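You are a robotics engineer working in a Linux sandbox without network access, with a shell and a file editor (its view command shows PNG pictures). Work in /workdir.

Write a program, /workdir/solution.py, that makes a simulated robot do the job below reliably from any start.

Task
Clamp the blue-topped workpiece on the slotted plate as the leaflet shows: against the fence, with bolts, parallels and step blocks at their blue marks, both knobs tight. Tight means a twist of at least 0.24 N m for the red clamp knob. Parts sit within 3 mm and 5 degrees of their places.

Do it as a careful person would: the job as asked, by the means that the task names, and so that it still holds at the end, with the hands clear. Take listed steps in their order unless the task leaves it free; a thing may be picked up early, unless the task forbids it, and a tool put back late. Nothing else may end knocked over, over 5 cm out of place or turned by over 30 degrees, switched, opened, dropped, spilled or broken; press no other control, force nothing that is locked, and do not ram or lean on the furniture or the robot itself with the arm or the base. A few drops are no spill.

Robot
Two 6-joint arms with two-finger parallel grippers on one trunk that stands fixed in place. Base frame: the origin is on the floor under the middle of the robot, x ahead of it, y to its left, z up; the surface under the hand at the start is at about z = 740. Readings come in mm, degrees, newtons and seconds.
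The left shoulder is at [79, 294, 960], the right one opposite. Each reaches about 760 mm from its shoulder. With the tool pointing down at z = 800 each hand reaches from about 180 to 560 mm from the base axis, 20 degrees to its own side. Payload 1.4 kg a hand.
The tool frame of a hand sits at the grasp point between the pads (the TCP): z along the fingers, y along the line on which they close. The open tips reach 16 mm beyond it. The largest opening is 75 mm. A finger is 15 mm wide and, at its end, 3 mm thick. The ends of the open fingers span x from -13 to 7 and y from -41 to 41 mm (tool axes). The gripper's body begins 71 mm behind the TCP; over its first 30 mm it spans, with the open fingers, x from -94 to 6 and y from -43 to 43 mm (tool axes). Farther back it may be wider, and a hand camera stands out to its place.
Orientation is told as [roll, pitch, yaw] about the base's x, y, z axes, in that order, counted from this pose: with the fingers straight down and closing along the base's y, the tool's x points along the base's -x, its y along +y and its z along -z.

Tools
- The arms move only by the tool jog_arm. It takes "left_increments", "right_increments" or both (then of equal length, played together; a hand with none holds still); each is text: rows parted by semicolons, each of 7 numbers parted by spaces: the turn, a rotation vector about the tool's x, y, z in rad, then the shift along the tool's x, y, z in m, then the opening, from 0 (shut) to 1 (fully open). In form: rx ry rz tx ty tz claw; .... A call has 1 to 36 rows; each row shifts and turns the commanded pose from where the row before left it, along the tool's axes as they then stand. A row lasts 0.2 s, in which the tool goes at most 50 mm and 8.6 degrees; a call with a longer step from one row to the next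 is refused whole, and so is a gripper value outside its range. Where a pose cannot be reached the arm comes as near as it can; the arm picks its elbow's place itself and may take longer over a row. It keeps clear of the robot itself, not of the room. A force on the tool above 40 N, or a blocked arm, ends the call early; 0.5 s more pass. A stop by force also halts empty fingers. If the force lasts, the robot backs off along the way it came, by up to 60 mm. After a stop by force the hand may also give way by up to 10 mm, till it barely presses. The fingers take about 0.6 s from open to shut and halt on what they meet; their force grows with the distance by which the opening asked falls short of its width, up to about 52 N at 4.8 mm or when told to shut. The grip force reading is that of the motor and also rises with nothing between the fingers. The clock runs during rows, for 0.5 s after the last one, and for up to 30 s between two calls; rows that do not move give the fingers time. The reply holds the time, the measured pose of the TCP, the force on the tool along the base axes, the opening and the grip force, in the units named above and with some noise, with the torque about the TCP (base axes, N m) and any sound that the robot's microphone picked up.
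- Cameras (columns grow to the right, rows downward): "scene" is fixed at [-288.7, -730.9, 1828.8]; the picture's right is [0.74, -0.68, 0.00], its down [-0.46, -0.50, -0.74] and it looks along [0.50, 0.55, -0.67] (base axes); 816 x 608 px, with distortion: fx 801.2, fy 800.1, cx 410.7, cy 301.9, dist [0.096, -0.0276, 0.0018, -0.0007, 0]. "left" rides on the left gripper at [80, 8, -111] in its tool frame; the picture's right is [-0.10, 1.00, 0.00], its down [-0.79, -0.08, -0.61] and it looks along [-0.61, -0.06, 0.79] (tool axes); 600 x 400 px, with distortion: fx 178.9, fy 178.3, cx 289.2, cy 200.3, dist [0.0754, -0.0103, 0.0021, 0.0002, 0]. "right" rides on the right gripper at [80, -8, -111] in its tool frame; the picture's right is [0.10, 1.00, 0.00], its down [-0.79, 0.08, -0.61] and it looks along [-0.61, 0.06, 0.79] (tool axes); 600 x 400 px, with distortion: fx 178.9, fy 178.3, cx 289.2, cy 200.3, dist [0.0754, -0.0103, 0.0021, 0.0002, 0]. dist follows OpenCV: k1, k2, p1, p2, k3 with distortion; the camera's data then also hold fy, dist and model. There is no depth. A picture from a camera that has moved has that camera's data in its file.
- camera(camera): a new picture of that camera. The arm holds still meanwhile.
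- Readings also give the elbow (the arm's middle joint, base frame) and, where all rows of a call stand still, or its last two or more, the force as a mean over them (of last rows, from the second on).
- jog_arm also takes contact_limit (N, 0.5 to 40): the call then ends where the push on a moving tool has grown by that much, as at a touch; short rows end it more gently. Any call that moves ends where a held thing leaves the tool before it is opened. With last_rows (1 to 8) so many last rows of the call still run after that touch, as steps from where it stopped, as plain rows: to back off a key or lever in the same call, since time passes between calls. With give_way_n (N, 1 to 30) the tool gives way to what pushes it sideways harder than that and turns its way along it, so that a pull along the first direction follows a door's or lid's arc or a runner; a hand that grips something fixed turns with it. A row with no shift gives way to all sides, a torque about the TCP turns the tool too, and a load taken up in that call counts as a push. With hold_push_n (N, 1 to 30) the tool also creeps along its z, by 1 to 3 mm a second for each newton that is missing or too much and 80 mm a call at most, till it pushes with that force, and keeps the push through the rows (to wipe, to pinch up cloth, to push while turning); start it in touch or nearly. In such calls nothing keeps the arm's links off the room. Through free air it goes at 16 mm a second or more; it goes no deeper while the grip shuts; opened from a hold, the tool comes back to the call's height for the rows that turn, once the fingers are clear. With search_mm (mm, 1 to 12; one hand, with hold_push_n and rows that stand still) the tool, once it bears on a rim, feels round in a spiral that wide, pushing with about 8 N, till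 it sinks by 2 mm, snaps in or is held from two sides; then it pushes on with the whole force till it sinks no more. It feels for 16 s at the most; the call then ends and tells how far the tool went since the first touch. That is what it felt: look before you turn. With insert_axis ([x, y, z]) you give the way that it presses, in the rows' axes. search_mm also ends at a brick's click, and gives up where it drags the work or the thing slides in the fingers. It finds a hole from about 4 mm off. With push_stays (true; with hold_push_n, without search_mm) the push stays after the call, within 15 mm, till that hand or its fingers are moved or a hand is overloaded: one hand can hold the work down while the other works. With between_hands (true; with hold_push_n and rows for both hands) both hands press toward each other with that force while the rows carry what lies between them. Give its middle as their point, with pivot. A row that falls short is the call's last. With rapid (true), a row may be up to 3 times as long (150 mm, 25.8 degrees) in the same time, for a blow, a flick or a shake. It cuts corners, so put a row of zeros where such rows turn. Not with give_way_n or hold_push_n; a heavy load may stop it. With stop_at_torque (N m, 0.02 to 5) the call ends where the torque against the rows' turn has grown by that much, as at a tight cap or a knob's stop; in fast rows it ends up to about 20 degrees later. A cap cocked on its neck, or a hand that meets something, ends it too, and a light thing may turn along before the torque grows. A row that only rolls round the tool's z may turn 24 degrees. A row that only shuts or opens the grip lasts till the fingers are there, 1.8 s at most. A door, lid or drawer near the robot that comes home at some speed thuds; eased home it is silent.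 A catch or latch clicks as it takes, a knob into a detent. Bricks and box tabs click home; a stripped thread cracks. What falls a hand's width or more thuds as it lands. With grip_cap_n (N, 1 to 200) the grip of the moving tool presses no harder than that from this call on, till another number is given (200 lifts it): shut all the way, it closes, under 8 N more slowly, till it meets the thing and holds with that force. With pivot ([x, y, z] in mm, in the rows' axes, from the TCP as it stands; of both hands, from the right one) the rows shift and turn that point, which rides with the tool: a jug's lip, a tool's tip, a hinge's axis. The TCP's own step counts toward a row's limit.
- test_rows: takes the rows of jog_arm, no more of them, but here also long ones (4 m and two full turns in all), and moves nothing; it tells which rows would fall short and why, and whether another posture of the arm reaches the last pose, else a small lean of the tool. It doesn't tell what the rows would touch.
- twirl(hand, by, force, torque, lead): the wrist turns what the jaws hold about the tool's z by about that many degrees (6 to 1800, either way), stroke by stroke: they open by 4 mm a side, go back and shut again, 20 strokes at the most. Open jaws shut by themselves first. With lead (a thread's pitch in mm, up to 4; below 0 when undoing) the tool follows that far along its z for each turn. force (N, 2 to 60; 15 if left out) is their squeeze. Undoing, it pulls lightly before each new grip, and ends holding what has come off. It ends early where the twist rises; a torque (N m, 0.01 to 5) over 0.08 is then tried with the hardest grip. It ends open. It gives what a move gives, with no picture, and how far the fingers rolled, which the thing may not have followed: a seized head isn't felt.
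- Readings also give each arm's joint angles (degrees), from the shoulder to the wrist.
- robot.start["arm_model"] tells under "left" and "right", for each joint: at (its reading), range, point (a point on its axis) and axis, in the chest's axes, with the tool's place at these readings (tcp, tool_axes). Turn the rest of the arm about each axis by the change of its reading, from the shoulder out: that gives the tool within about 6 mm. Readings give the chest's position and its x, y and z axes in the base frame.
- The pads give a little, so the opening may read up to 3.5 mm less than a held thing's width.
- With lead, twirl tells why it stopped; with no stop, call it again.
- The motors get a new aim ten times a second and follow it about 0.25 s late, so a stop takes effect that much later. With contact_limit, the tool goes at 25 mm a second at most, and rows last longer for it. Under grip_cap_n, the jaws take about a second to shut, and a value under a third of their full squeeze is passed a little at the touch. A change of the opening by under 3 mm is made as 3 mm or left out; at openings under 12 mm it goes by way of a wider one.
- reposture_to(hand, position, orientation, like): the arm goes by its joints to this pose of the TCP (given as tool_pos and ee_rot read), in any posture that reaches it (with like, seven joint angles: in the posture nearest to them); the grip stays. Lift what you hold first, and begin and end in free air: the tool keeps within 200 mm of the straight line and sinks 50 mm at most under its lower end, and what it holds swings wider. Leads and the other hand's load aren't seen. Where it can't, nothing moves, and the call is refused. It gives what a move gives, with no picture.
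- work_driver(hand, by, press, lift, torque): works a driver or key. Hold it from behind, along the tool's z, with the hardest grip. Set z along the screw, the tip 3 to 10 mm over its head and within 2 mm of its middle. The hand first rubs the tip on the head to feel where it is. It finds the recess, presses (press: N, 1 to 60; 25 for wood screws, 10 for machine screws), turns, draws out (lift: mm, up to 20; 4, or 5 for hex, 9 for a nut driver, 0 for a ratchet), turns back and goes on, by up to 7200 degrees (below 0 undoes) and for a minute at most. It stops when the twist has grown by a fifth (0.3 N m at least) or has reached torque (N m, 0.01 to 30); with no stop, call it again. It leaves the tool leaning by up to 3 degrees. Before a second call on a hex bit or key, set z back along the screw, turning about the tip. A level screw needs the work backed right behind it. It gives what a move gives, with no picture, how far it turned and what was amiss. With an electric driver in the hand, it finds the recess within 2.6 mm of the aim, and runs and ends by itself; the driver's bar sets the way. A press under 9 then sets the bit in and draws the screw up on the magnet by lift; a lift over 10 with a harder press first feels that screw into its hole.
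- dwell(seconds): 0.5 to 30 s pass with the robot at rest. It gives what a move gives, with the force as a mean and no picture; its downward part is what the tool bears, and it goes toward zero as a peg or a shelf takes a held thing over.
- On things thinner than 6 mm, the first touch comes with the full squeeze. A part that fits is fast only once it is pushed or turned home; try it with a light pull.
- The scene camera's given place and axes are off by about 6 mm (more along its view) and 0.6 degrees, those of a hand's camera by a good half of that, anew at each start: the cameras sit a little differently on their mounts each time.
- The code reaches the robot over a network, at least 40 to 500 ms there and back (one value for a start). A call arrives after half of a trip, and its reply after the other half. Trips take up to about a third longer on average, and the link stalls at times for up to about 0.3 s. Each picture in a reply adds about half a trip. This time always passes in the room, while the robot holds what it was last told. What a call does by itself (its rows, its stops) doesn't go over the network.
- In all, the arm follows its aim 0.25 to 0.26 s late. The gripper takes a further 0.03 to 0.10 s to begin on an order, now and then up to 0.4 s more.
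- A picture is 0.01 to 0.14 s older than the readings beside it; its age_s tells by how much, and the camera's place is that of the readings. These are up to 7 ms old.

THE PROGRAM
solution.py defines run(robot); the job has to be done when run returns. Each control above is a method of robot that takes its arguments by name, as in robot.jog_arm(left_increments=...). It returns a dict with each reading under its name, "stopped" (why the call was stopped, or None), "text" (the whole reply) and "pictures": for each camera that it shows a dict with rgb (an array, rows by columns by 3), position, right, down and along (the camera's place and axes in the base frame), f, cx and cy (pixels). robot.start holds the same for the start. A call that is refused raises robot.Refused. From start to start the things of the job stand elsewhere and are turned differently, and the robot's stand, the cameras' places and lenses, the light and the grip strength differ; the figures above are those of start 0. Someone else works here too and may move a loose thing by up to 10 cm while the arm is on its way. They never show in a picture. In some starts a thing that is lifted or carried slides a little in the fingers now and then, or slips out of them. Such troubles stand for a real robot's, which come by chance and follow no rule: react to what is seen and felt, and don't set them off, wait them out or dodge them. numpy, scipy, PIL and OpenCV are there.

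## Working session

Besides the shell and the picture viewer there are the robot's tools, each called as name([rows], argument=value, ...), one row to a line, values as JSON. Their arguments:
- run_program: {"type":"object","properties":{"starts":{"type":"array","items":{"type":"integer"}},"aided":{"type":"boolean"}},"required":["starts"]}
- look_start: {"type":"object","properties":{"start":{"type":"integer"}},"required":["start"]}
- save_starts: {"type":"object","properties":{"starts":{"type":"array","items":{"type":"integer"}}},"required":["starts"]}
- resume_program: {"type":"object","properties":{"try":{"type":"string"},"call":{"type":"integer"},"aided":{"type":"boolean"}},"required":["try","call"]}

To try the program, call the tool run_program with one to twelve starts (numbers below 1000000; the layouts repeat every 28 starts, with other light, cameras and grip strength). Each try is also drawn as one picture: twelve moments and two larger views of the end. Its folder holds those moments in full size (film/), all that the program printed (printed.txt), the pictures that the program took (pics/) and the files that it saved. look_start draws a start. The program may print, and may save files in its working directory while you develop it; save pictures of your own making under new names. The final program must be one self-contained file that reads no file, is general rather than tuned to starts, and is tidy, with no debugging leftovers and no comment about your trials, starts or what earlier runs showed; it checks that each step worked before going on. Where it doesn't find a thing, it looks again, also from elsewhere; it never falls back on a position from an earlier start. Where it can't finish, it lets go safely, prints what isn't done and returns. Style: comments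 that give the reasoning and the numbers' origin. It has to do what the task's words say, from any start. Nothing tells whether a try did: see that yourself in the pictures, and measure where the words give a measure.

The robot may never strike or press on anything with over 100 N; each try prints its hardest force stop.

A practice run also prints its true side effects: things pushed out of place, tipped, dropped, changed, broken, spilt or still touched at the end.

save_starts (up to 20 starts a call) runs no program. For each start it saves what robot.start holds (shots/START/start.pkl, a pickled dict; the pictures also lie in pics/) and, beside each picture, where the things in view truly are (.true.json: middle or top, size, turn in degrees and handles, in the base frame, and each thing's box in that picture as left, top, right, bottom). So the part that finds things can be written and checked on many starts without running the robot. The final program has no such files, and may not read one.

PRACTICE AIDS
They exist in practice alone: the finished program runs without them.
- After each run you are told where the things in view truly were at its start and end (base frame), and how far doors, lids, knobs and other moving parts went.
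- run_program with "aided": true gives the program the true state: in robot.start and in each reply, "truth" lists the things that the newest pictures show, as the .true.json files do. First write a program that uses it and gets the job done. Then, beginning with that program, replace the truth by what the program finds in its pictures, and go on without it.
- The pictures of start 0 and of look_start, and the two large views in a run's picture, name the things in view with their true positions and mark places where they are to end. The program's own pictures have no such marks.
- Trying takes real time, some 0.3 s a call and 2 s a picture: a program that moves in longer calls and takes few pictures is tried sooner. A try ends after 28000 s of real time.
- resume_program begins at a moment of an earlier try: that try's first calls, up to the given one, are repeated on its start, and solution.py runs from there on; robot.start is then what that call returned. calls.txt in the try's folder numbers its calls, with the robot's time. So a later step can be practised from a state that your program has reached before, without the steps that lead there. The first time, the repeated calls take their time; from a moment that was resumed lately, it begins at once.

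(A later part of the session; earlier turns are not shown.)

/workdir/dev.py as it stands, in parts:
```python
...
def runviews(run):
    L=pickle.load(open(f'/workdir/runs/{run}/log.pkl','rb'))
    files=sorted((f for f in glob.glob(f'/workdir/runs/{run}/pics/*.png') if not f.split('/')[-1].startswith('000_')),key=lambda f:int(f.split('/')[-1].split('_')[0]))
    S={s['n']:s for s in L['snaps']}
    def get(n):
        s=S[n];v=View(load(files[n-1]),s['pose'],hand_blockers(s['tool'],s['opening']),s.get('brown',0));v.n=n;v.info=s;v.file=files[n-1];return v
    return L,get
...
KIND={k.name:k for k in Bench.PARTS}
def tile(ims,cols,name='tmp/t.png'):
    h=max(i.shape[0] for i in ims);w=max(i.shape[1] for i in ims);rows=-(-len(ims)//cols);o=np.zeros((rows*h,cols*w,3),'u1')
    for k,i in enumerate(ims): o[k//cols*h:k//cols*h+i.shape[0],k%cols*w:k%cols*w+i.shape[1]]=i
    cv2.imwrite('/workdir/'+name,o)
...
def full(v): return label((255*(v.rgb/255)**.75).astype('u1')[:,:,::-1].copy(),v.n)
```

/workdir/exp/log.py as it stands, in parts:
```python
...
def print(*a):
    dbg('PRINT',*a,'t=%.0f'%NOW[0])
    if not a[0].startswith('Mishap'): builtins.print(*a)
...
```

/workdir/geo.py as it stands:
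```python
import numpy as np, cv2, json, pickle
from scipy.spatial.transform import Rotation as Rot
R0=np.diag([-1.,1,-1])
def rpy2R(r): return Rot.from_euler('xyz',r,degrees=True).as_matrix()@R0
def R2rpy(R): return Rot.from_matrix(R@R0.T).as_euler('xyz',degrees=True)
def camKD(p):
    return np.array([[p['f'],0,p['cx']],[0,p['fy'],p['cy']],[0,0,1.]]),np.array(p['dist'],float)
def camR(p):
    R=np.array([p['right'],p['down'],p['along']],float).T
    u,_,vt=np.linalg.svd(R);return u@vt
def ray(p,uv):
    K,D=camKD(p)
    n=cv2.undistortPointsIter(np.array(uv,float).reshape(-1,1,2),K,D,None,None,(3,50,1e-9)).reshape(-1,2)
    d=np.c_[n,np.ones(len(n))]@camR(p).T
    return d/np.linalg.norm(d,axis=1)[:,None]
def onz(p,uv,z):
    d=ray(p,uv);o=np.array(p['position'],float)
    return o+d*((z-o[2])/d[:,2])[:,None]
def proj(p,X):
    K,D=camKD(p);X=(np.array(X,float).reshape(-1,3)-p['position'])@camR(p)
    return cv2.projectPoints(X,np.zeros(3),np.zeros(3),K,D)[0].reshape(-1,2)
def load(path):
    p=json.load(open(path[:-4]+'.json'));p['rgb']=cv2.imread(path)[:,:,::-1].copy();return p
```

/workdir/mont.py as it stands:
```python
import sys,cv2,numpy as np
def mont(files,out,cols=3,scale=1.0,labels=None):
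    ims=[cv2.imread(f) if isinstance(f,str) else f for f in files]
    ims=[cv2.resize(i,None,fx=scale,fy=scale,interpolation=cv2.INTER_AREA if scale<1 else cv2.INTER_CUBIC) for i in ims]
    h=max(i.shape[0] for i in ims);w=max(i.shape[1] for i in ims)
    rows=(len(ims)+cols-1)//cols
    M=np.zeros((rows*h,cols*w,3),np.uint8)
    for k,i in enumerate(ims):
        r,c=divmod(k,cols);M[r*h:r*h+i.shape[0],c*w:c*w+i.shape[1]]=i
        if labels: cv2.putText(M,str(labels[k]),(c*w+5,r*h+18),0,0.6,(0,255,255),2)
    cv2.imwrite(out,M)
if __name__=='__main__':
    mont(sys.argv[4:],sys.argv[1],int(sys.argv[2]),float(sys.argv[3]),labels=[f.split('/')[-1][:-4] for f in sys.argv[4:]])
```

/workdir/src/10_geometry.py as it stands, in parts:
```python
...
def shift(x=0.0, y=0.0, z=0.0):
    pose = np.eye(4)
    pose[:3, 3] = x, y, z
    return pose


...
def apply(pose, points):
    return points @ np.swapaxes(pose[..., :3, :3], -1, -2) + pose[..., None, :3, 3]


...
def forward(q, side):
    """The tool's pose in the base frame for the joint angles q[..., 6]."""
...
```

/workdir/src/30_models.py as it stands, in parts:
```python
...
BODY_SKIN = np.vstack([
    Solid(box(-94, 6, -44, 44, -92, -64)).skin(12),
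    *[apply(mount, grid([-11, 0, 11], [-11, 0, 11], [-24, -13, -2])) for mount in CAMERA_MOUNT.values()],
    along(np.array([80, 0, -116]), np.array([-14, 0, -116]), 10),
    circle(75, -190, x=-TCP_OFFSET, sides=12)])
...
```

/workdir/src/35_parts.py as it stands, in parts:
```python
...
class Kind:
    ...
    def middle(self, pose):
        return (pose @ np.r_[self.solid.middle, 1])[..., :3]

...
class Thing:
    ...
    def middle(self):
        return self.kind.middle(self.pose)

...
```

View /workdir/tmp/t.png

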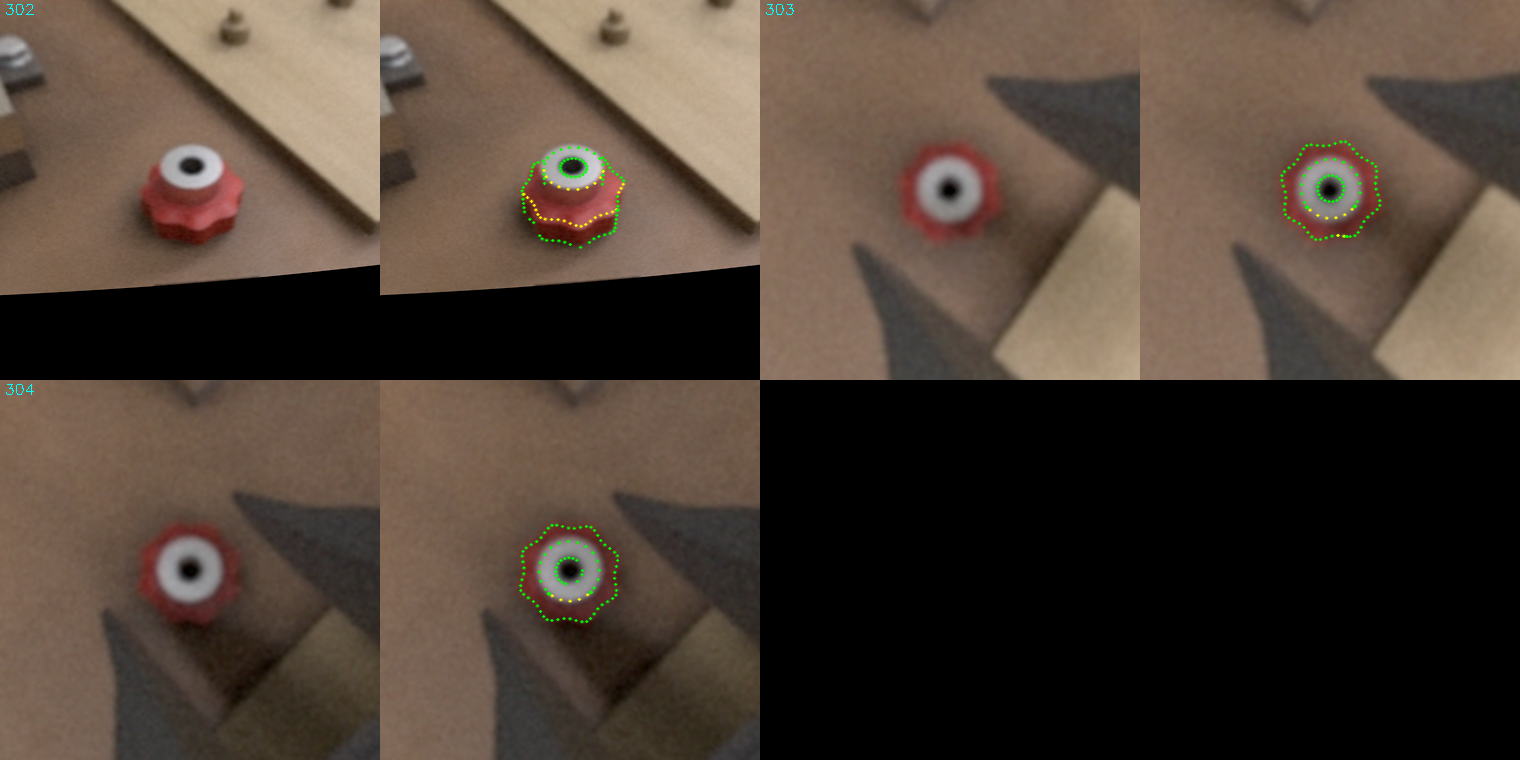

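```bash
cd /workdir && export OMP_NUM_THREADS=1; cat > tmp/a.py <<'EOF'
from dev import *
L,get=runviews('027_start3');ims=[]
for n in (290,291,302,304):
    v=get(n);ims.append(full(v))
s=v.info;print(s['fixtures']['board'].round(1),s['tool'].round(2))
tool=shift(3,0,-18)@s['tool']
B=apply(tool,BODY_SKIN);print(B[np.argsort(B[:,2])[:4]]);print([(k,KIND[k].middle(p).round()) for k,p in s['things'] if p is not None and k=='knob'])
tile(ims,2)
EOF
python - < tmp/a.py
```

```text
[[   1.    -0.1    0.    10.8]
 [   0.1    1.     0.  -278.3]
 [  -0.    -0.     1.   -30.2]
 [   0.     0.     0.     1. ]] [[  -0.      1.     -0.   -109.86]
 [   0.8     0.      0.61 -189.53]
 [   0.61   -0.     -0.8     8.26]
 [   0.      0.      0.      1.  ]]
[[ -62.63 -302.99  -15.95]
 [ -69.96 -303.    -15.94]
 [ -77.29 -303.02  -15.93]
 [ -91.96 -303.05  -15.9 ]]
[('knob', array([-176., -336.,  -20.])), ('knob', array([-109., -183.,  -20.]))]
```

View /workdir/tmp/t.png

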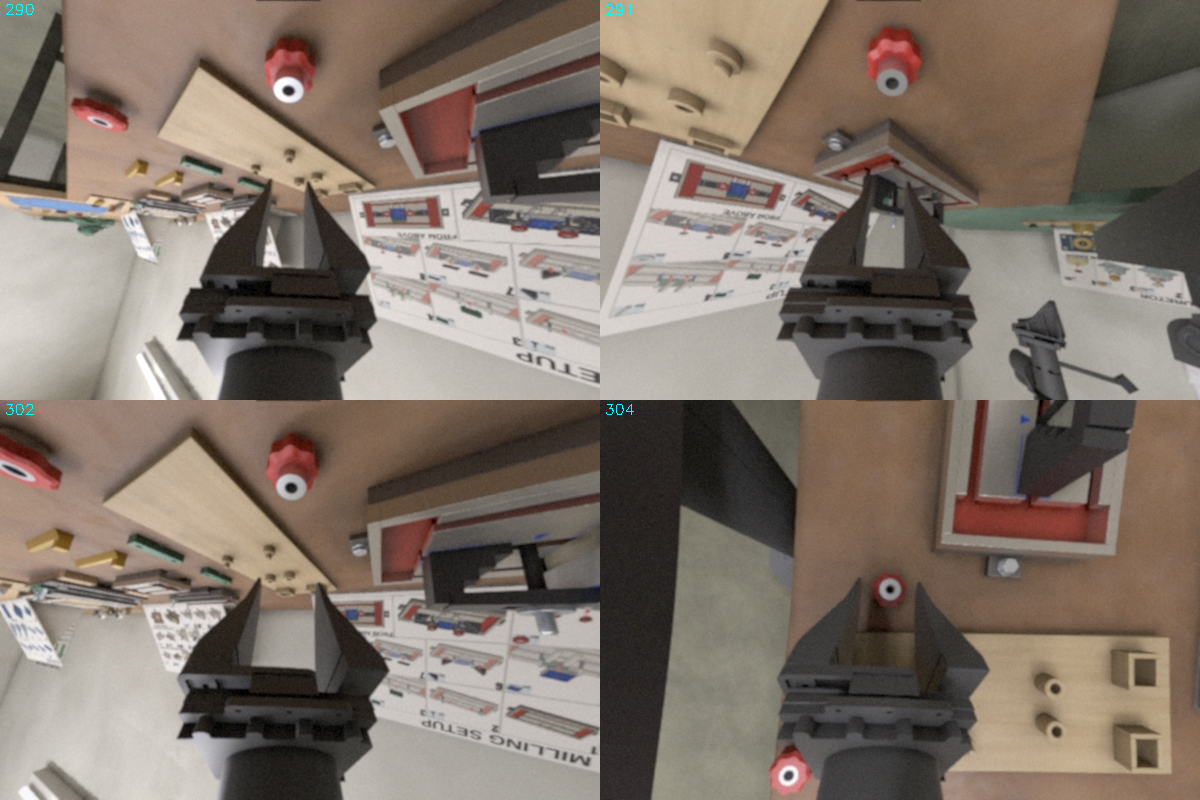

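```bash
cd /workdir && export OMP_NUM_THREADS=1; awk '/^STEP knob/{f=1} f' runs/027_start24/dbg.txt | grep -v "load s=" | awk '/to \(0.0 -43.0 51.5/{f=1} f' | sed -n '32,58p' | cut -c1-200
```

```text
   wind 180 miss [ 0.8 -0.3  1.9 -0.3 -0.4 -0. ] F [4.3, -4.5, 0.2] T [-0.04, -0.02, 0.05] w 29.5
     grip 48.0 -> 47.5
  !! send left [ 0.19  3.15 -4.13  1.86 -0.3  -0.49] [45.72 53.8  54.69 63.79 97.68 69.83] [] [5.2, -5.6, 0.3] t=1314
    snap 289 l t=1314 plate n=607 s=0.90 [ 0.5 -0.4  0.9 -0.1 -0.1  0. ]
     settle 2 [-0.44 -0.   -0.53 -0.58  0.15  0.2 ] ()
     grip 0.0 -> 29.8
   wind 22 miss [-1.7  0.2 -1.6  0.2 -0.  -0.4] F [-5.3, 6.2, -2.7] T [0.07, 0.02, 0.11] w 29.8
   wind 45 miss [-0.7  1.4 -1.4  0.1  0.   0. ] F [-6.3, 6.0, -0.4] T [0.12, 0.05, 0.07] w 29.8
   wind 67 miss [-0.2  1.5 -1.9  0.2  0.  -0.1] F [-7.7, 9.8, -2.5] T [-0.04, -0.05, 0.13] w 29.8
   wind 90 miss [ 0.2  1.3 -1.3  0.4 -0.3 -0.2] F [3.7, -4.2, -0.3] T [-0.03, 0.0, 0.07] w 29.8
   wind 112 miss [ 0.4  1.3 -1.3  0.3 -0.6 -0.5] F [4.3, -5.6, -0.8] T [0.02, -0.03, 0.07] w 29.8
   wind 135 miss [ 0.9  1.2 -1.3  0.  -0.7 -0.6] F [5.7, -6.3, 0.6] T [0.06, 0.0, 0.08] w 29.8
   wind 157 miss [ 1.3  0.5 -1.4  0.1 -0.6 -0.4] F [6.9, -8.5, -0.6] T [0.05, 0.02, 0.11] w 29.8
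   wind 180 miss [ 1.3  0.  -1.2 -0.4 -0.6 -0.2] F [4.5, -6.0, -0.3] T [0.02, 0.06, 0.06] w 29.8
     grip 48.0 -> 47.8
    snap 290 l t=1336 plate n=614 s=0.90 [ 0.6 -0.2  0.8 -0.1 -0.1  0.1]
  !! send left [ 0.09  2.01 -4.46  2.71 -0.26  0.16] [45.41 54.32 54.31 64.29 97.58 69.7 ] [] [-1.4, 1.3, -0.5] t=1340
  !! send left [-0.06  2.05 -4.42  2.64 -0.05 -0.05] [45.49 54.37 51.89 64.7  97.5  69.72] [] [-10.0, 9.5, -0.8] t=1340
     settle 4 [ -7.44   7.75 -10.23   1.13   1.     0.12] ()
  !! send left [-0.17  2.01 -4.4   3.93  0.27 -0.18] [45.39 54.33 51.91 66.   97.82 69.59] [] [-3.4, 2.9, 0.7] t=1342
     grip 0.0 -> 30.0
   wind 22 miss [-3.8  2.7 -8.8  0.9  0.5 -0.4] F [-5.2, 7.4, 0.0] T [0.06, 0.1, 0.05] w 30.0
   wind 45 miss [ -2.9   4.2 -10.3   1.3   0.6  -0.2] F [-4.9, 7.4, -0.4] T [0.0, 0.05, 0.1] w 30.0
  !! send left [-0.4   1.29 -4.06  3.02 -0.36  0.63] [47.73 55.18 50.5  60.8  90.11  4.8 ] [] [-5.8, 8.1, -0.5] t=1346
   wind 67 miss [ -1.7   5.5 -10.2   1.4   0.2  -0.2] F [-5.8, 8.1, -0.5] T [-0.06, 0.06, 0.1] w 30.0
   wind 90 miss [ 0.4  5.6 -9.1  1.5 -0.3 -0.2] F [-6.3, 6.9, 0.6] T [-0.04, 0.06, 0.08] w 30.0
   wind 112 miss [ 1.3  4.5 -9.9  1.2 -0.4 -0.4] F [-5.5, 5.0, -0.9] T [0.01, 0.07, 0.12] w 30.0
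```

```bash
cd /workdir && export OMP_NUM_THREADS=1; cat > tmp/a.py <<'EOF'
from dev import *
for run,t0,t1 in(('027_start24',1230,1510),('027_start19',2400,2790),('026_start7',1800,2300)):
    L=pickle.load(open(f'runs/{run}/log.pkl','rb'));Q=L['q'];Q=Q[(Q[:,0]>t0)&(Q[:,0]<t1)]
    print(run)
    closed=Q[:,21]>30;st=np.nonzero(closed[1:]&~closed[:-1])[0]+1;en=np.nonzero(~closed[1:]&closed[:-1])[0]+1
    for a in st[:14]:
        b=en[en>a]
        if not len(b): break
        r=Q[a:b[0]];side=r[0,1];d=(forward(r[:,2:8],side)-forward(r[:,8:14],side))[:,:3,3]
        print('  t %.0f n %d'%(r[0,0],len(r)),'mean cmd-read',d.mean(0).round(1),'lag',(r[:,2:8]-r[:,8:14]).mean(0).round(1),'F',r[:,14:17].mean(0).round(1),'q3 %.0f'%r[0,10])
EOF
python - < tmp/a.py; sed -n '850,858p' runs/027_start24/calls.txt | cut -c1-200
```

```text
027_start24
  t 1272 n 10 mean cmd-read [-3.8 -0.4  5.9] lag [ 0.3 -2.   2.4 -1.2 -0.2 -0.3] F [ 1.  -1.4  0.3] q3 57
  t 1294 n 10 mean cmd-read [-2.1 -1.2  8.1] lag [ 0.3 -2.3  2.4 -1.5 -0.1 -0.3] F [ 0.4 -0.2 -0.6] q3 57
  t 1317 n 10 mean cmd-read [-0.7 -2.4  7.7] lag [ 0.3 -2.5  3.  -2.4  0.  -0.4] F [-0.4  0.2 -1. ] q3 55
  t 1342 n 10 mean cmd-read [-0.1 -1.3 -0.4] lag [ 0.3 -1.9  3.7 -3.4  0.4 -0.5] F [-2.4  3.   0.1] q3 52
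  t 1366 n 10 mean cmd-read [-0.5 -1.8  3.8] lag [ 0.2 -2.4  3.7 -3.3  0.1 -0.4] F [-0.1  0.1 -0.5] q3 55
  t 1388 n 10 mean cmd-read [ 0.6  0.8 -5.4] lag [ 0.1 -1.8  4.7 -4.2  0.7 -0.6] F [-1.7  1.6  2.3] q3 52
  t 1411 n 10 mean cmd-read [ 0.4  1.9 -8.2] lag [ 0.1 -1.5  4.8 -4.2  0.8 -0.6] F [-1.9  2.1  2.6] q3 51
  t 1435 n 10 mean cmd-read [ 2.1  2.9 -6. ] lag [-0.  -1.7  4.7 -4.1  1.  -0.8] F [-0.5 -0.3  2.6] q3 52
  t 1458 n 10 mean cmd-read [ 1.6  2.6 -4.9] lag [ 0.  -1.9  4.7 -4.1  1.  -0.7] F [-3.   2.3  1.3] q3 51
  t 1482 n 10 mean cmd-read [ 0.5  6.  -7.3] lag [-0.1 -1.7  4.8 -3.5  1.2 -0.7] F [-3.   2.2  1.6] q3 52
  t 1506 n 1 mean cmd-read [-7.5 -0.3 -5.3] lag [ 0.4 -1.9  4.8 -3.1 -0.6  0.2] F [-1.8  2.5  1.2] q3 51
027_start19
  t 2402 n 6 mean cmd-read [ 0.5 -3.2  4. ] lag [-0.2 -0.6  0.1  0.5  0.4  0.3] F [ 5.1  3.8 -0.3] q3 60
  t 2420 n 6 mean cmd-read [ 0.8 -3.6  2.6] lag [-0.2 -0.4  0.   0.5  0.6  0.5] F [2.9 2.6 0.1] q3 60
  t 2435 n 6 mean cmd-read [ 1.4 -3.4  3. ] lag [-0.2 -0.2 -0.3  0.6  0.6  0.3] F [ 1.8  2.  -0.5] q3 60
  t 2452 n 6 mean cmd-read [ 1.8 -3.2  2.3] lag [-0.2 -0.2 -0.2  0.4  0.6  0.3] F [2.6 2.4 0.1] q3 60
  t 2469 n 6 mean cmd-read [ 0.5 -2.9  4.1] lag [-0.2 -0.5 -0.1  0.7  0.5  0.5] F [3.8 3.1 0.1] q3 60
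  t 2485 n 6 mean cmd-read [ 1.2 -3.   3.9] lag [-0.2 -0.4 -0.2  0.6  0.5  0.3] F [ 1.8  1.6 -0.8] q3 60
  t 2502 n 6 mean cmd-read [ 1.5 -2.6  3.6] lag [-0.2 -0.4 -0.1  0.4  0.4  0.3] F [ 1.   1.3 -0.5] q3 60
  t 2518 n 6 mean cmd-read [ 1.2 -3.6  3.4] lag [-0.3 -0.3 -0.3  0.7  0.5  0.2] F [ 0.6  0.9 -0.7] q3 60
  t 2534 n 6 mean cmd-read [ 1.5 -2.2  3.3] lag [-0.2 -0.3 -0.2  0.4  0.3  0.4] F [3.8 3.1 0. ] q3 60
  t 2550 n 6 mean cmd-read [ 1.5 -3.9  2.7] lag [-0.3 -0.2 -0.2  0.6  0.6  0.4] F [1.  1.6 0. ] q3 60
  t 2566 n 6 mean cmd-read [ 1.9 -3.3  1.8] lag [-0.3 -0.1 -0.2  0.3  0.5  0.2] F [0.7 1.3 0.1] q3 60
  t 2583 n 6 mean cmd-read [ 2.1 -3.6  6.3] lag [-0.3 -0.7 -0.2  0.6  0.5  0.2] F [ 3.6  2.7 -0.6] q3 60
  t 2599 n 6 mean cmd-read [ 2.1 -2.5  2.7] lag [-0.3 -0.2 -0.3  0.4  0.3  0.3] F [ 1.   1.2 -0.6] q3 60
  t 2616 n 6 mean cmd-read [ 1.9 -3.1  2.4] lag [-0.3 -0.2 -0.3  0.4  0.4  0.3] F [ 1.5  1.5 -0.5] q3 60
026_start7
  t 1810 n 4 mean cmd-read [ 2.6 -1.4  3.7] lag [ 0.1 -0.1 -0.7  0.3  0.3 -0.5] F [ 1.7 -1.5 -0. ] q3 72
  t 1825 n 4 mean cmd-read [ 1.7 -0.5  3.2] lag [ 0.  -0.4 -0.  -0.1  0.2 -0.8] F [ 4.3 -3.4  0.1] q3 71
  t 1840 n 4 mean cmd-read [ 1.9 -1.6  4. ] lag [ 0.2 -0.5 -0.2 -0.2  0.3 -0.6] F [ 3.5 -2.6 -0.2] q3 71
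  t 1855 n 4 mean cmd-read [ 2.4 -2.7  3.6] lag [ 0.1 -0.4 -0.3 -0.3  0.  -0.5] F [ 2.2 -1.7 -0.4] q3 72
  t 1870 n 4 mean cmd-read [ 2.  -2.8  3.6] lag [ 0.2 -0.4 -0.2 -0.3  0.1 -0.6] F [ 0.9 -0.4  0. ] q3 72
  t 1885 n 4 mean cmd-read [ 2.2 -1.9  3.6] lag [ 0.1 -0.4 -0.2 -0.2  0.3 -0.5] F [ 1.8 -1.8  0.4] q3 71
  t 1900 n 4 mean cmd-read [ 0.8 -2.6  3.6] lag [ 0.3 -0.3 -0.3 -0.   0.1 -0.4] F [ 2.9 -1.7  0. ] q3 71
  t 1919 n 4 mean cmd-read [ 1.6 -1.6  3. ] lag [ 0.2 -0.2 -0.3  0.   0.5 -0.6] F [ 2.9 -2.  -0.1] q3 72
  t 1933 n 6 mean cmd-read [ 0.1 -3.4  4.9] lag [ 0.4 -0.4 -0.5  0.4 -0.  -1.6] F [ 4.1 -3.   0.2] q3 71
  t 1950 n 3 mean cmd-read [ 1.6 -2.4  1.3] lag [ 0.4  0.4 -1.   0.2  0.2 -1.9] F [-4.3  4.2  0.3] q3 72
850 1205.6 s camera
851 1207.8 s jog_arm
852 1212.0 s jog_arm
853 1212.0 s camera
854 1214.2 s jog_arm
855 1214.2 s camera
856 1216.4 s jog_arm
857 1217.4 s jog_arm
858 1218.4 s jog_arm
```

```bash
cd /workdir; wc -l src/*.py; cat src/50_arm.py
```

```text
   123 src/10_geometry.py
   126 src/20_solids.py
    90 src/30_models.py
   253 src/35_parts.py
   167 src/40_vision.py
   235 src/45_finder.py
   310 src/50_arm.py
   121 src/60_bench.py
   184 src/70_rig.py
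   137 src/75_scout.py
   173 src/80_planner.py
   272 src/85_handler.py
   101 src/87_winder.py
   221 src/90_job.py
  2513 total


# ---------------------------------------------------------------- where a hand truly is

def gravity_load(q):
    """Rough torques (N m) that the arm's weight puts on shoulder, elbow and wrist."""
    upper, lower, hand = np.moveaxis(np.radians(np.cumsum(q[..., 1:4], -1)), -1, 0)
    wrist = 1.8 * np.sin(hand)
    elbow = wrist + 5.4 * np.sin(lower - 0.24)
    return np.stack([elbow + 9.3 * np.sin(upper), elbow, wrist], -1)


class Calibration:
    """Kalman filter for the difference between an arm's readings and its true pose.

    Every picture that shows the plate or the fingers refines it. What the model leaves
    unexplained goes into a local term, which fades as the joints move on.
    """

    BASE, OFFSET, CAMERA = slice(0, 6), slice(6, 12), slice(12, 18)
    SAG, LASH, LOCAL = slice(18, 21), slice(21, 27), slice(27, 33)
    LOCAL_SPREAD = np.array([0.07, 0.07, 0.07, 0.12, 0.12, 0.12])
    FLOOR = np.diag([0.1, 0.1, 0.1, 0.03, 0.03, 0.03]) ** 2  # no picture is trusted beyond this
    ROUGH_PLATE = shift(430, 0, 740 - TABLE)

    def __init__(self, side):
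        self.side = side
        self.state = np.zeros(33)
        self.state[self.SAG] = 0.05, 0.02, 0.25
        self.state[self.LASH] = -0.12, 0, 0, 0, -0.05, 0
        self.covariance = np.diag(np.r_[
            200, 200, 10, 0.3, 0.3, 3,
            0.3, 1.5, 1.5, 3, 3, 3,
            2, 2, 4.5, 0.3, 0.3, 0.3,
            0.03, 0.05, 0.15,
            0.08, 0.02, 0.02, 0.03, 0.05, 0.05,
            self.LOCAL_SPREAD] ** 2)

    def base(self, state=None):
        return twist((self.state if state is None else state)[self.BASE]) @ inv(self.ROUGH_PLATE)

    def mount(self, state=None):
        state = self.state if state is None else state
        return CAMERA_MOUNT[self.side] @ twist(state[self.CAMERA])

    def error(self, q, play, state):
        sag = np.zeros(np.shape(q))
        sag[..., 1:4] = state[self.SAG] * gravity_load(q)
        return state[self.OFFSET] + state[self.LOCAL] + state[self.LASH] * play + sag

    def tool(self, q, play=0, state=None):
        state = self.state if state is None else state
        return self.base(state) @ forward(q + self.error(q, play, state), self.side)

    def joints(self, tool, play=0):
        """The readings at which the tool truly is at the given pose or poses."""
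        true = backward(inv(self.base()) @ tool, self.side)
        return true - self.error(true - self.error(true, play, self.state), play, self.state)

    def fade(self, travel):
        keep = np.ones(len(self.state))
        keep[self.LOCAL] = np.exp(-travel / 80)
        self.state *= keep
        self.covariance *= np.outer(keep, keep)
        fresh = (1 - keep[self.LOCAL] ** 2) * self.LOCAL_SPREAD ** 2
        self.covariance[self.LOCAL, self.LOCAL] += np.diag(fresh)

    def doubt(self, predict):
        """One-sigma twists of a predicted pose, as the columns of a matrix."""
        slope = jacobian(predict, self.state)
        return np.linalg.cholesky(slope @ self.covariance @ slope.T + self.FLOOR)

    def absorb(self, predict, pose, information):
        """Take in a measured pose; `predict` gives that pose for any state."""
        noise = inv(information + 1e-4 * np.eye(6)) + self.FLOOR
        state = self.state
        for _ in range(3):
            slope = jacobian(predict, state)
            gain = self.covariance @ slope.T @ inv(slope @ self.covariance @ slope.T + noise)
            miss = untwist(inv(predict(state)) @ pose) + slope @ (state - self.state)
            state = self.state + gain @ miss
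        self.state = state
        self.covariance = self.covariance - gain @ slope @ self.covariance
        self.covariance = (self.covariance + self.covariance.T) / 2


# ---------------------------------------------------------------- driving an arm

class Mishap(Exception):
    """A step did not go as planned; the message tells how."""


class Arm:
    """Drives one arm in joint space, making up for the friction in its joints.

    A joint stays put until its command leads by about FRICTION, and then moves in jerks of a
    few tenths of a degree. So moves add that lead, and `settle` trims what is left.
    """

    FRICTION = np.array([0.27, 0.76, 0.45, 0.45, 0.38, 0.37])
    FRICTION_AT_REST = 0.6 * FRICTION  # a trim from rest needs less lead than a long move
    JERK = 0.1
    MOST_BIAS = np.array([1, 2, 2, 3, 3, 1.5])  # a step block held far out bends a joint so far
    # The elbow is no use for trimming: near full reach it turns far for little effect.
    SUBSETS = grid([0, 1], [0, 1], [0], [0, 1], [0, 1], [0, 1])[1:].astype(bool)
    SHOULDER_LIFT = 1  # the joint that moves a hand most nearly up and down

    def __init__(self, robot, name):
        self.robot, self.name = robot, name
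        self.side = 1 if name == "left" else -1
        self.model = Calibration(self.side)
        self.q, self.play = None, np.zeros(6)
        self.read(robot.start)
        self.command = self.q.copy()
        self.lead = np.zeros(6)  # from -1 to 1: which way each joint's friction is taken up
        self.bias = np.zeros(6)  # what the command needs besides, mostly for weight
        self.claw = min(self.opening / MAX_OPENING, 1.0)
        self.load, self.hold = None, None  # the thing in the fingers and its pose there
        self.width = 0.0  # its width; the pads give, so the opening reads less
        self.brown = np.zeros(3)  # the table's colour in this hand's camera

    def read(self, reply):
        self.reply = reply
        self.opening = reply[self.name + "_grip_width"]
        # The joint angles are rounded to 0.1 degrees; the tool's pose tells them more finely.
        q = np.delete(reply[self.name + "_joint angles"], 2)
        pose = shift(*reply[self.name + "_tool_pos"])
        pose[:3, :3] = Rotation.from_euler("xyz", reply[self.name + "_ee_rot"], True).as_matrix()
        self.note(self.refine(q, pose @ FINGERS_DOWN, 30))

    def refine(self, q, pose, stiffness):
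        weight = np.array([10, 10, 10, 18, 18, 18])
        slope = jacobian(lambda x: forward(x, self.side), q) * weight[:, None]
        miss = untwist(inv(forward(q, self.side)) @ pose) * weight
        return q + np.linalg.solve(slope.T @ slope + stiffness ** 2 * np.eye(6), slope.T @ miss)

    def note(self, q):
        if self.q is not None:
            self.model.fade(abs(q - self.q).sum())
            self.play = (self.play + (q - self.q) / 0.15).clip(-1, 1)
        self.q = q

    @property
    def tool(self):
        return self.model.tool(self.q, self.play)

    @property
    def shoulder(self):
        return apply(self.model.base(), SHOULDER[None] * [1, self.side, 1])[0]

    def joints(self, tool):
        return self.model.joints(tool, self.play)

    def steps(self, path):
        poses = forward(np.array(path), self.side)
        return untwist(inv(poses[:-1]) @ poses[1:])

    def send(self, commands):
        """Play rows of joint commands."""
        path = [self.command]
        for command, step in zip(commands, self.steps([self.command, *commands])):
            # A row may go 50 mm and 8.6 degrees.
            parts = int(max(norm(step[:3]) / 46, norm(step[3:]) / 8)) + 1
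            path += list(np.linspace(path[-1], command, parts + 1)[1:])
        for first in range(1, len(path), 36):
            chunk = path[first:first + 36]
            steps = self.steps([self.command, *chunk])
            rows = [[*np.radians(step[3:]), *step[:3] / 1000, self.claw] for step in steps]
            text = "; ".join(" ".join(f"{number:.8f}" for number in row) for row in rows)
            try:
                self.read(self.robot.jog_arm(**{self.name + "_increments": text}))
            except self.robot.Refused as refusal:
                raise Mishap(f"a move of the {self.name} arm was refused") from refusal
            self.command = np.array(chunk[-1])
            if why := self.reply["stopped"]:
                self.synchronise()
                raise Mishap(f"the {self.name} arm was stopped ({why})")

    def synchronise(self):
        """Make the robot's commanded pose a known one again."""
        pose = forward(self.q, self.side)
        angles = Rotation.from_matrix((pose @ FINGERS_DOWN)[:3, :3]).as_euler("xyz", True)
        self.command, self.lead = self.q.copy(), np.zeros(6)
        with contextlib.suppress(self.robot.Refused):
            self.read(self.robot.reposture_to(hand=self.name, position=pose[:3, 3].tolist(),
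                                              orientation=angles.tolist()))

    def rows(self, waypoints, step):
        """Joint commands through the waypoints, at most `step` mm or step / 5 degrees a row."""
        path = [self.q]
        for goal in waypoints:
            start = path[-1]
            moves = self.steps(np.linspace(start, goal, 9))
            size = max(norm(moves[:, :3], axis=1).max(), 5 * norm(moves[:, 3:], axis=1).max())
            path += list(np.linspace(start, goal, int(8 * size / step) + 2)[1:])
        commands = []
        for before, after in zip(path, path[1:]):
            self.lead = (self.lead + (after - before) / 0.15).clip(-1, 1)
            commands.append(after + self.bias + self.lead * self.FRICTION)
        return commands

    def follow(self, waypoints, step=30, free=True):
        """Go through joint waypoints. Moves in free air also teach the bias."""
        commands = self.rows(waypoints, step)
        self.send(commands + commands[-1:])
        if free:
            if norm(self.steps([self.q, waypoints[-1]]) * [1, 1, 1, 5, 5, 5]) > 40:
                self.synchronise()
                raise Mishap(f"the {self.name} arm fell short of its aim")
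            self.bias = (self.bias + 0.7 * (waypoints[-1] - self.q)).clip(-self.MOST_BIAS, self.MOST_BIAS)

    def line(self, goal, step=12, free=True):
        """Go straight to a tool pose."""
        start = self.tool
        move = untwist(inv(start) @ goal)
        shares = np.linspace(0, 1, int(norm(move * [1, 1, 1, 3, 3, 3]) / 12) + 2)[1:]
        path = self.joints(np.array([start @ twist(move * share) for share in shares]))
        if joint_room(path).min() < 0:
            raise Mishap(f"a pose is out of the {self.name} arm's reach")
        self.follow(path, step, free)

    def miss(self, goal, point):
        """Shift of a point of the tool, and turn, that would bring the tool to `goal`."""
        now = self.tool
        turned = untwist(goal @ inv(now))[3:]
        return np.r_[apply(goal, point[None])[0] - apply(now, point[None])[0], turned]

    def slope(self, point, q):
        """Shift of a point of the tool, and turn, for a degree of each joint; in the columns."""
        axes = np.kron(np.eye(2), self.model.tool(q)[:3, :3])
        return axes @ jacobian(lambda x: self.model.tool(x) @ shift(*point), q)

    def settle(self, goal, slack, point, on_arc=False):
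        """Trim the joints until a point of the tool is within `slack` (a twist) of the goal.

        Each joint that is moved adds a jerk's worth of scatter, so the fewest and gentlest
        joints that can take up the error are used, and the slack grows from trim to trim. With
        `on_arc`, the sideways error is counted from the arc that `sink` will follow. Returns
        whether the tool was there already.
        """
        slope, across = self.slope(point, self.q), np.eye(6)
        if on_arc:
            across[:, Z] = -slope[:, self.SHOULDER_LIFT] / slope[Z, self.SHOULDER_LIFT]
        across /= np.array(slack)[:, None]
        slope = across @ slope
        for trims in range(10):
            miss = across @ self.miss(goal, point)
            options = []
            for used in self.SUBSETS:
                change = np.zeros(6)
                few = slope[:, used]
                change[used] = np.linalg.solve(few.T @ few + np.eye(used.sum()), few.T @ miss)
                scatter = (few ** 2).sum() * self.JERK ** 2
                options.append((((miss - slope @ change) ** 2).sum() + scatter, change))
            left, change = min(options, key=lambda option: option[0])
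            if abs(miss).max() < 1 + 0.07 * trims or left > 0.85 * miss @ miss:
                return trims == 0
            change = change.clip(-2, 2).round(3)
            lead = np.where(change == 0, self.lead, np.sign(change))
            aim = self.command + 0.85 * change + (lead - self.lead) * self.FRICTION_AT_REST
            self.lead = lead
            self.send([aim, aim])
            if (abs(aim - self.q - self.bias) > self.FRICTION + 1.5).any():
                self.relax()  # something holds the hand back; trims would only wind the arm up
                break
        return False

    def relax(self):
        """Stop pressing, so that the hand does not spring when it comes free."""
        self.lead = np.zeros(6)
        self.send([self.q + self.bias])

    def up_the_arc(self, tool, point, height):
        """The pose from which `sink` lowers a point of the tool by `height`, to the pose `tool`."""
        q = self.joints(tool)
        q[self.SHOULDER_LIFT] += height / self.slope(point, q)[Z, self.SHOULDER_LIFT]
        return self.model.tool(q, self.play)

    def sink(self, point, distance):
        """Lower a point of the tool by turning one joint alone.

        The way is a little aslant, but the other joints, eased of their lead, stay stuck, so no
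        jerk leads off it. If it ends short, 3 mm more tell a touch from a stuck joint.
        """
        joint = self.SHOULDER_LIFT
        per_mm = -1 / self.slope(point, self.q)[Z, joint]
        goal = self.q[joint] + per_mm * distance
        aim = self.command - self.lead * self.FRICTION_AT_REST
        aim[joint] = goal + (self.bias + self.FRICTION)[joint]
        self.lead = np.eye(6)[joint]
        self.send([*np.linspace(self.command, aim, int(abs(distance) / 2) + 3)[1:], aim])
        if goal - self.q[joint] > 1.5 * per_mm:
            self.send([aim + mm * per_mm * self.lead for mm in (1.5, 3, 3)])

    def grip(self, opening):
        """Set the fingers' opening and give them time to get there."""
        self.claw = float(np.clip(opening / MAX_OPENING, 0, 1))
        self.send([self.command] * 2)

    def picture(self):
        picture = self.robot.camera(camera=self.name)["pictures"][self.name]
        self.note(self.refine(self.q, camera_pose(picture) @ inv(CAMERA_MOUNT[self.side]), 2))
        return picture


def camera_pose(picture):
    pose = shift(*picture["position"])
    axes = np.c_[picture["right"], picture["down"], picture["along"]]
    pose[:3, :3] = Rotation.from_matrix(axes).as_matrix()
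    return pose
```

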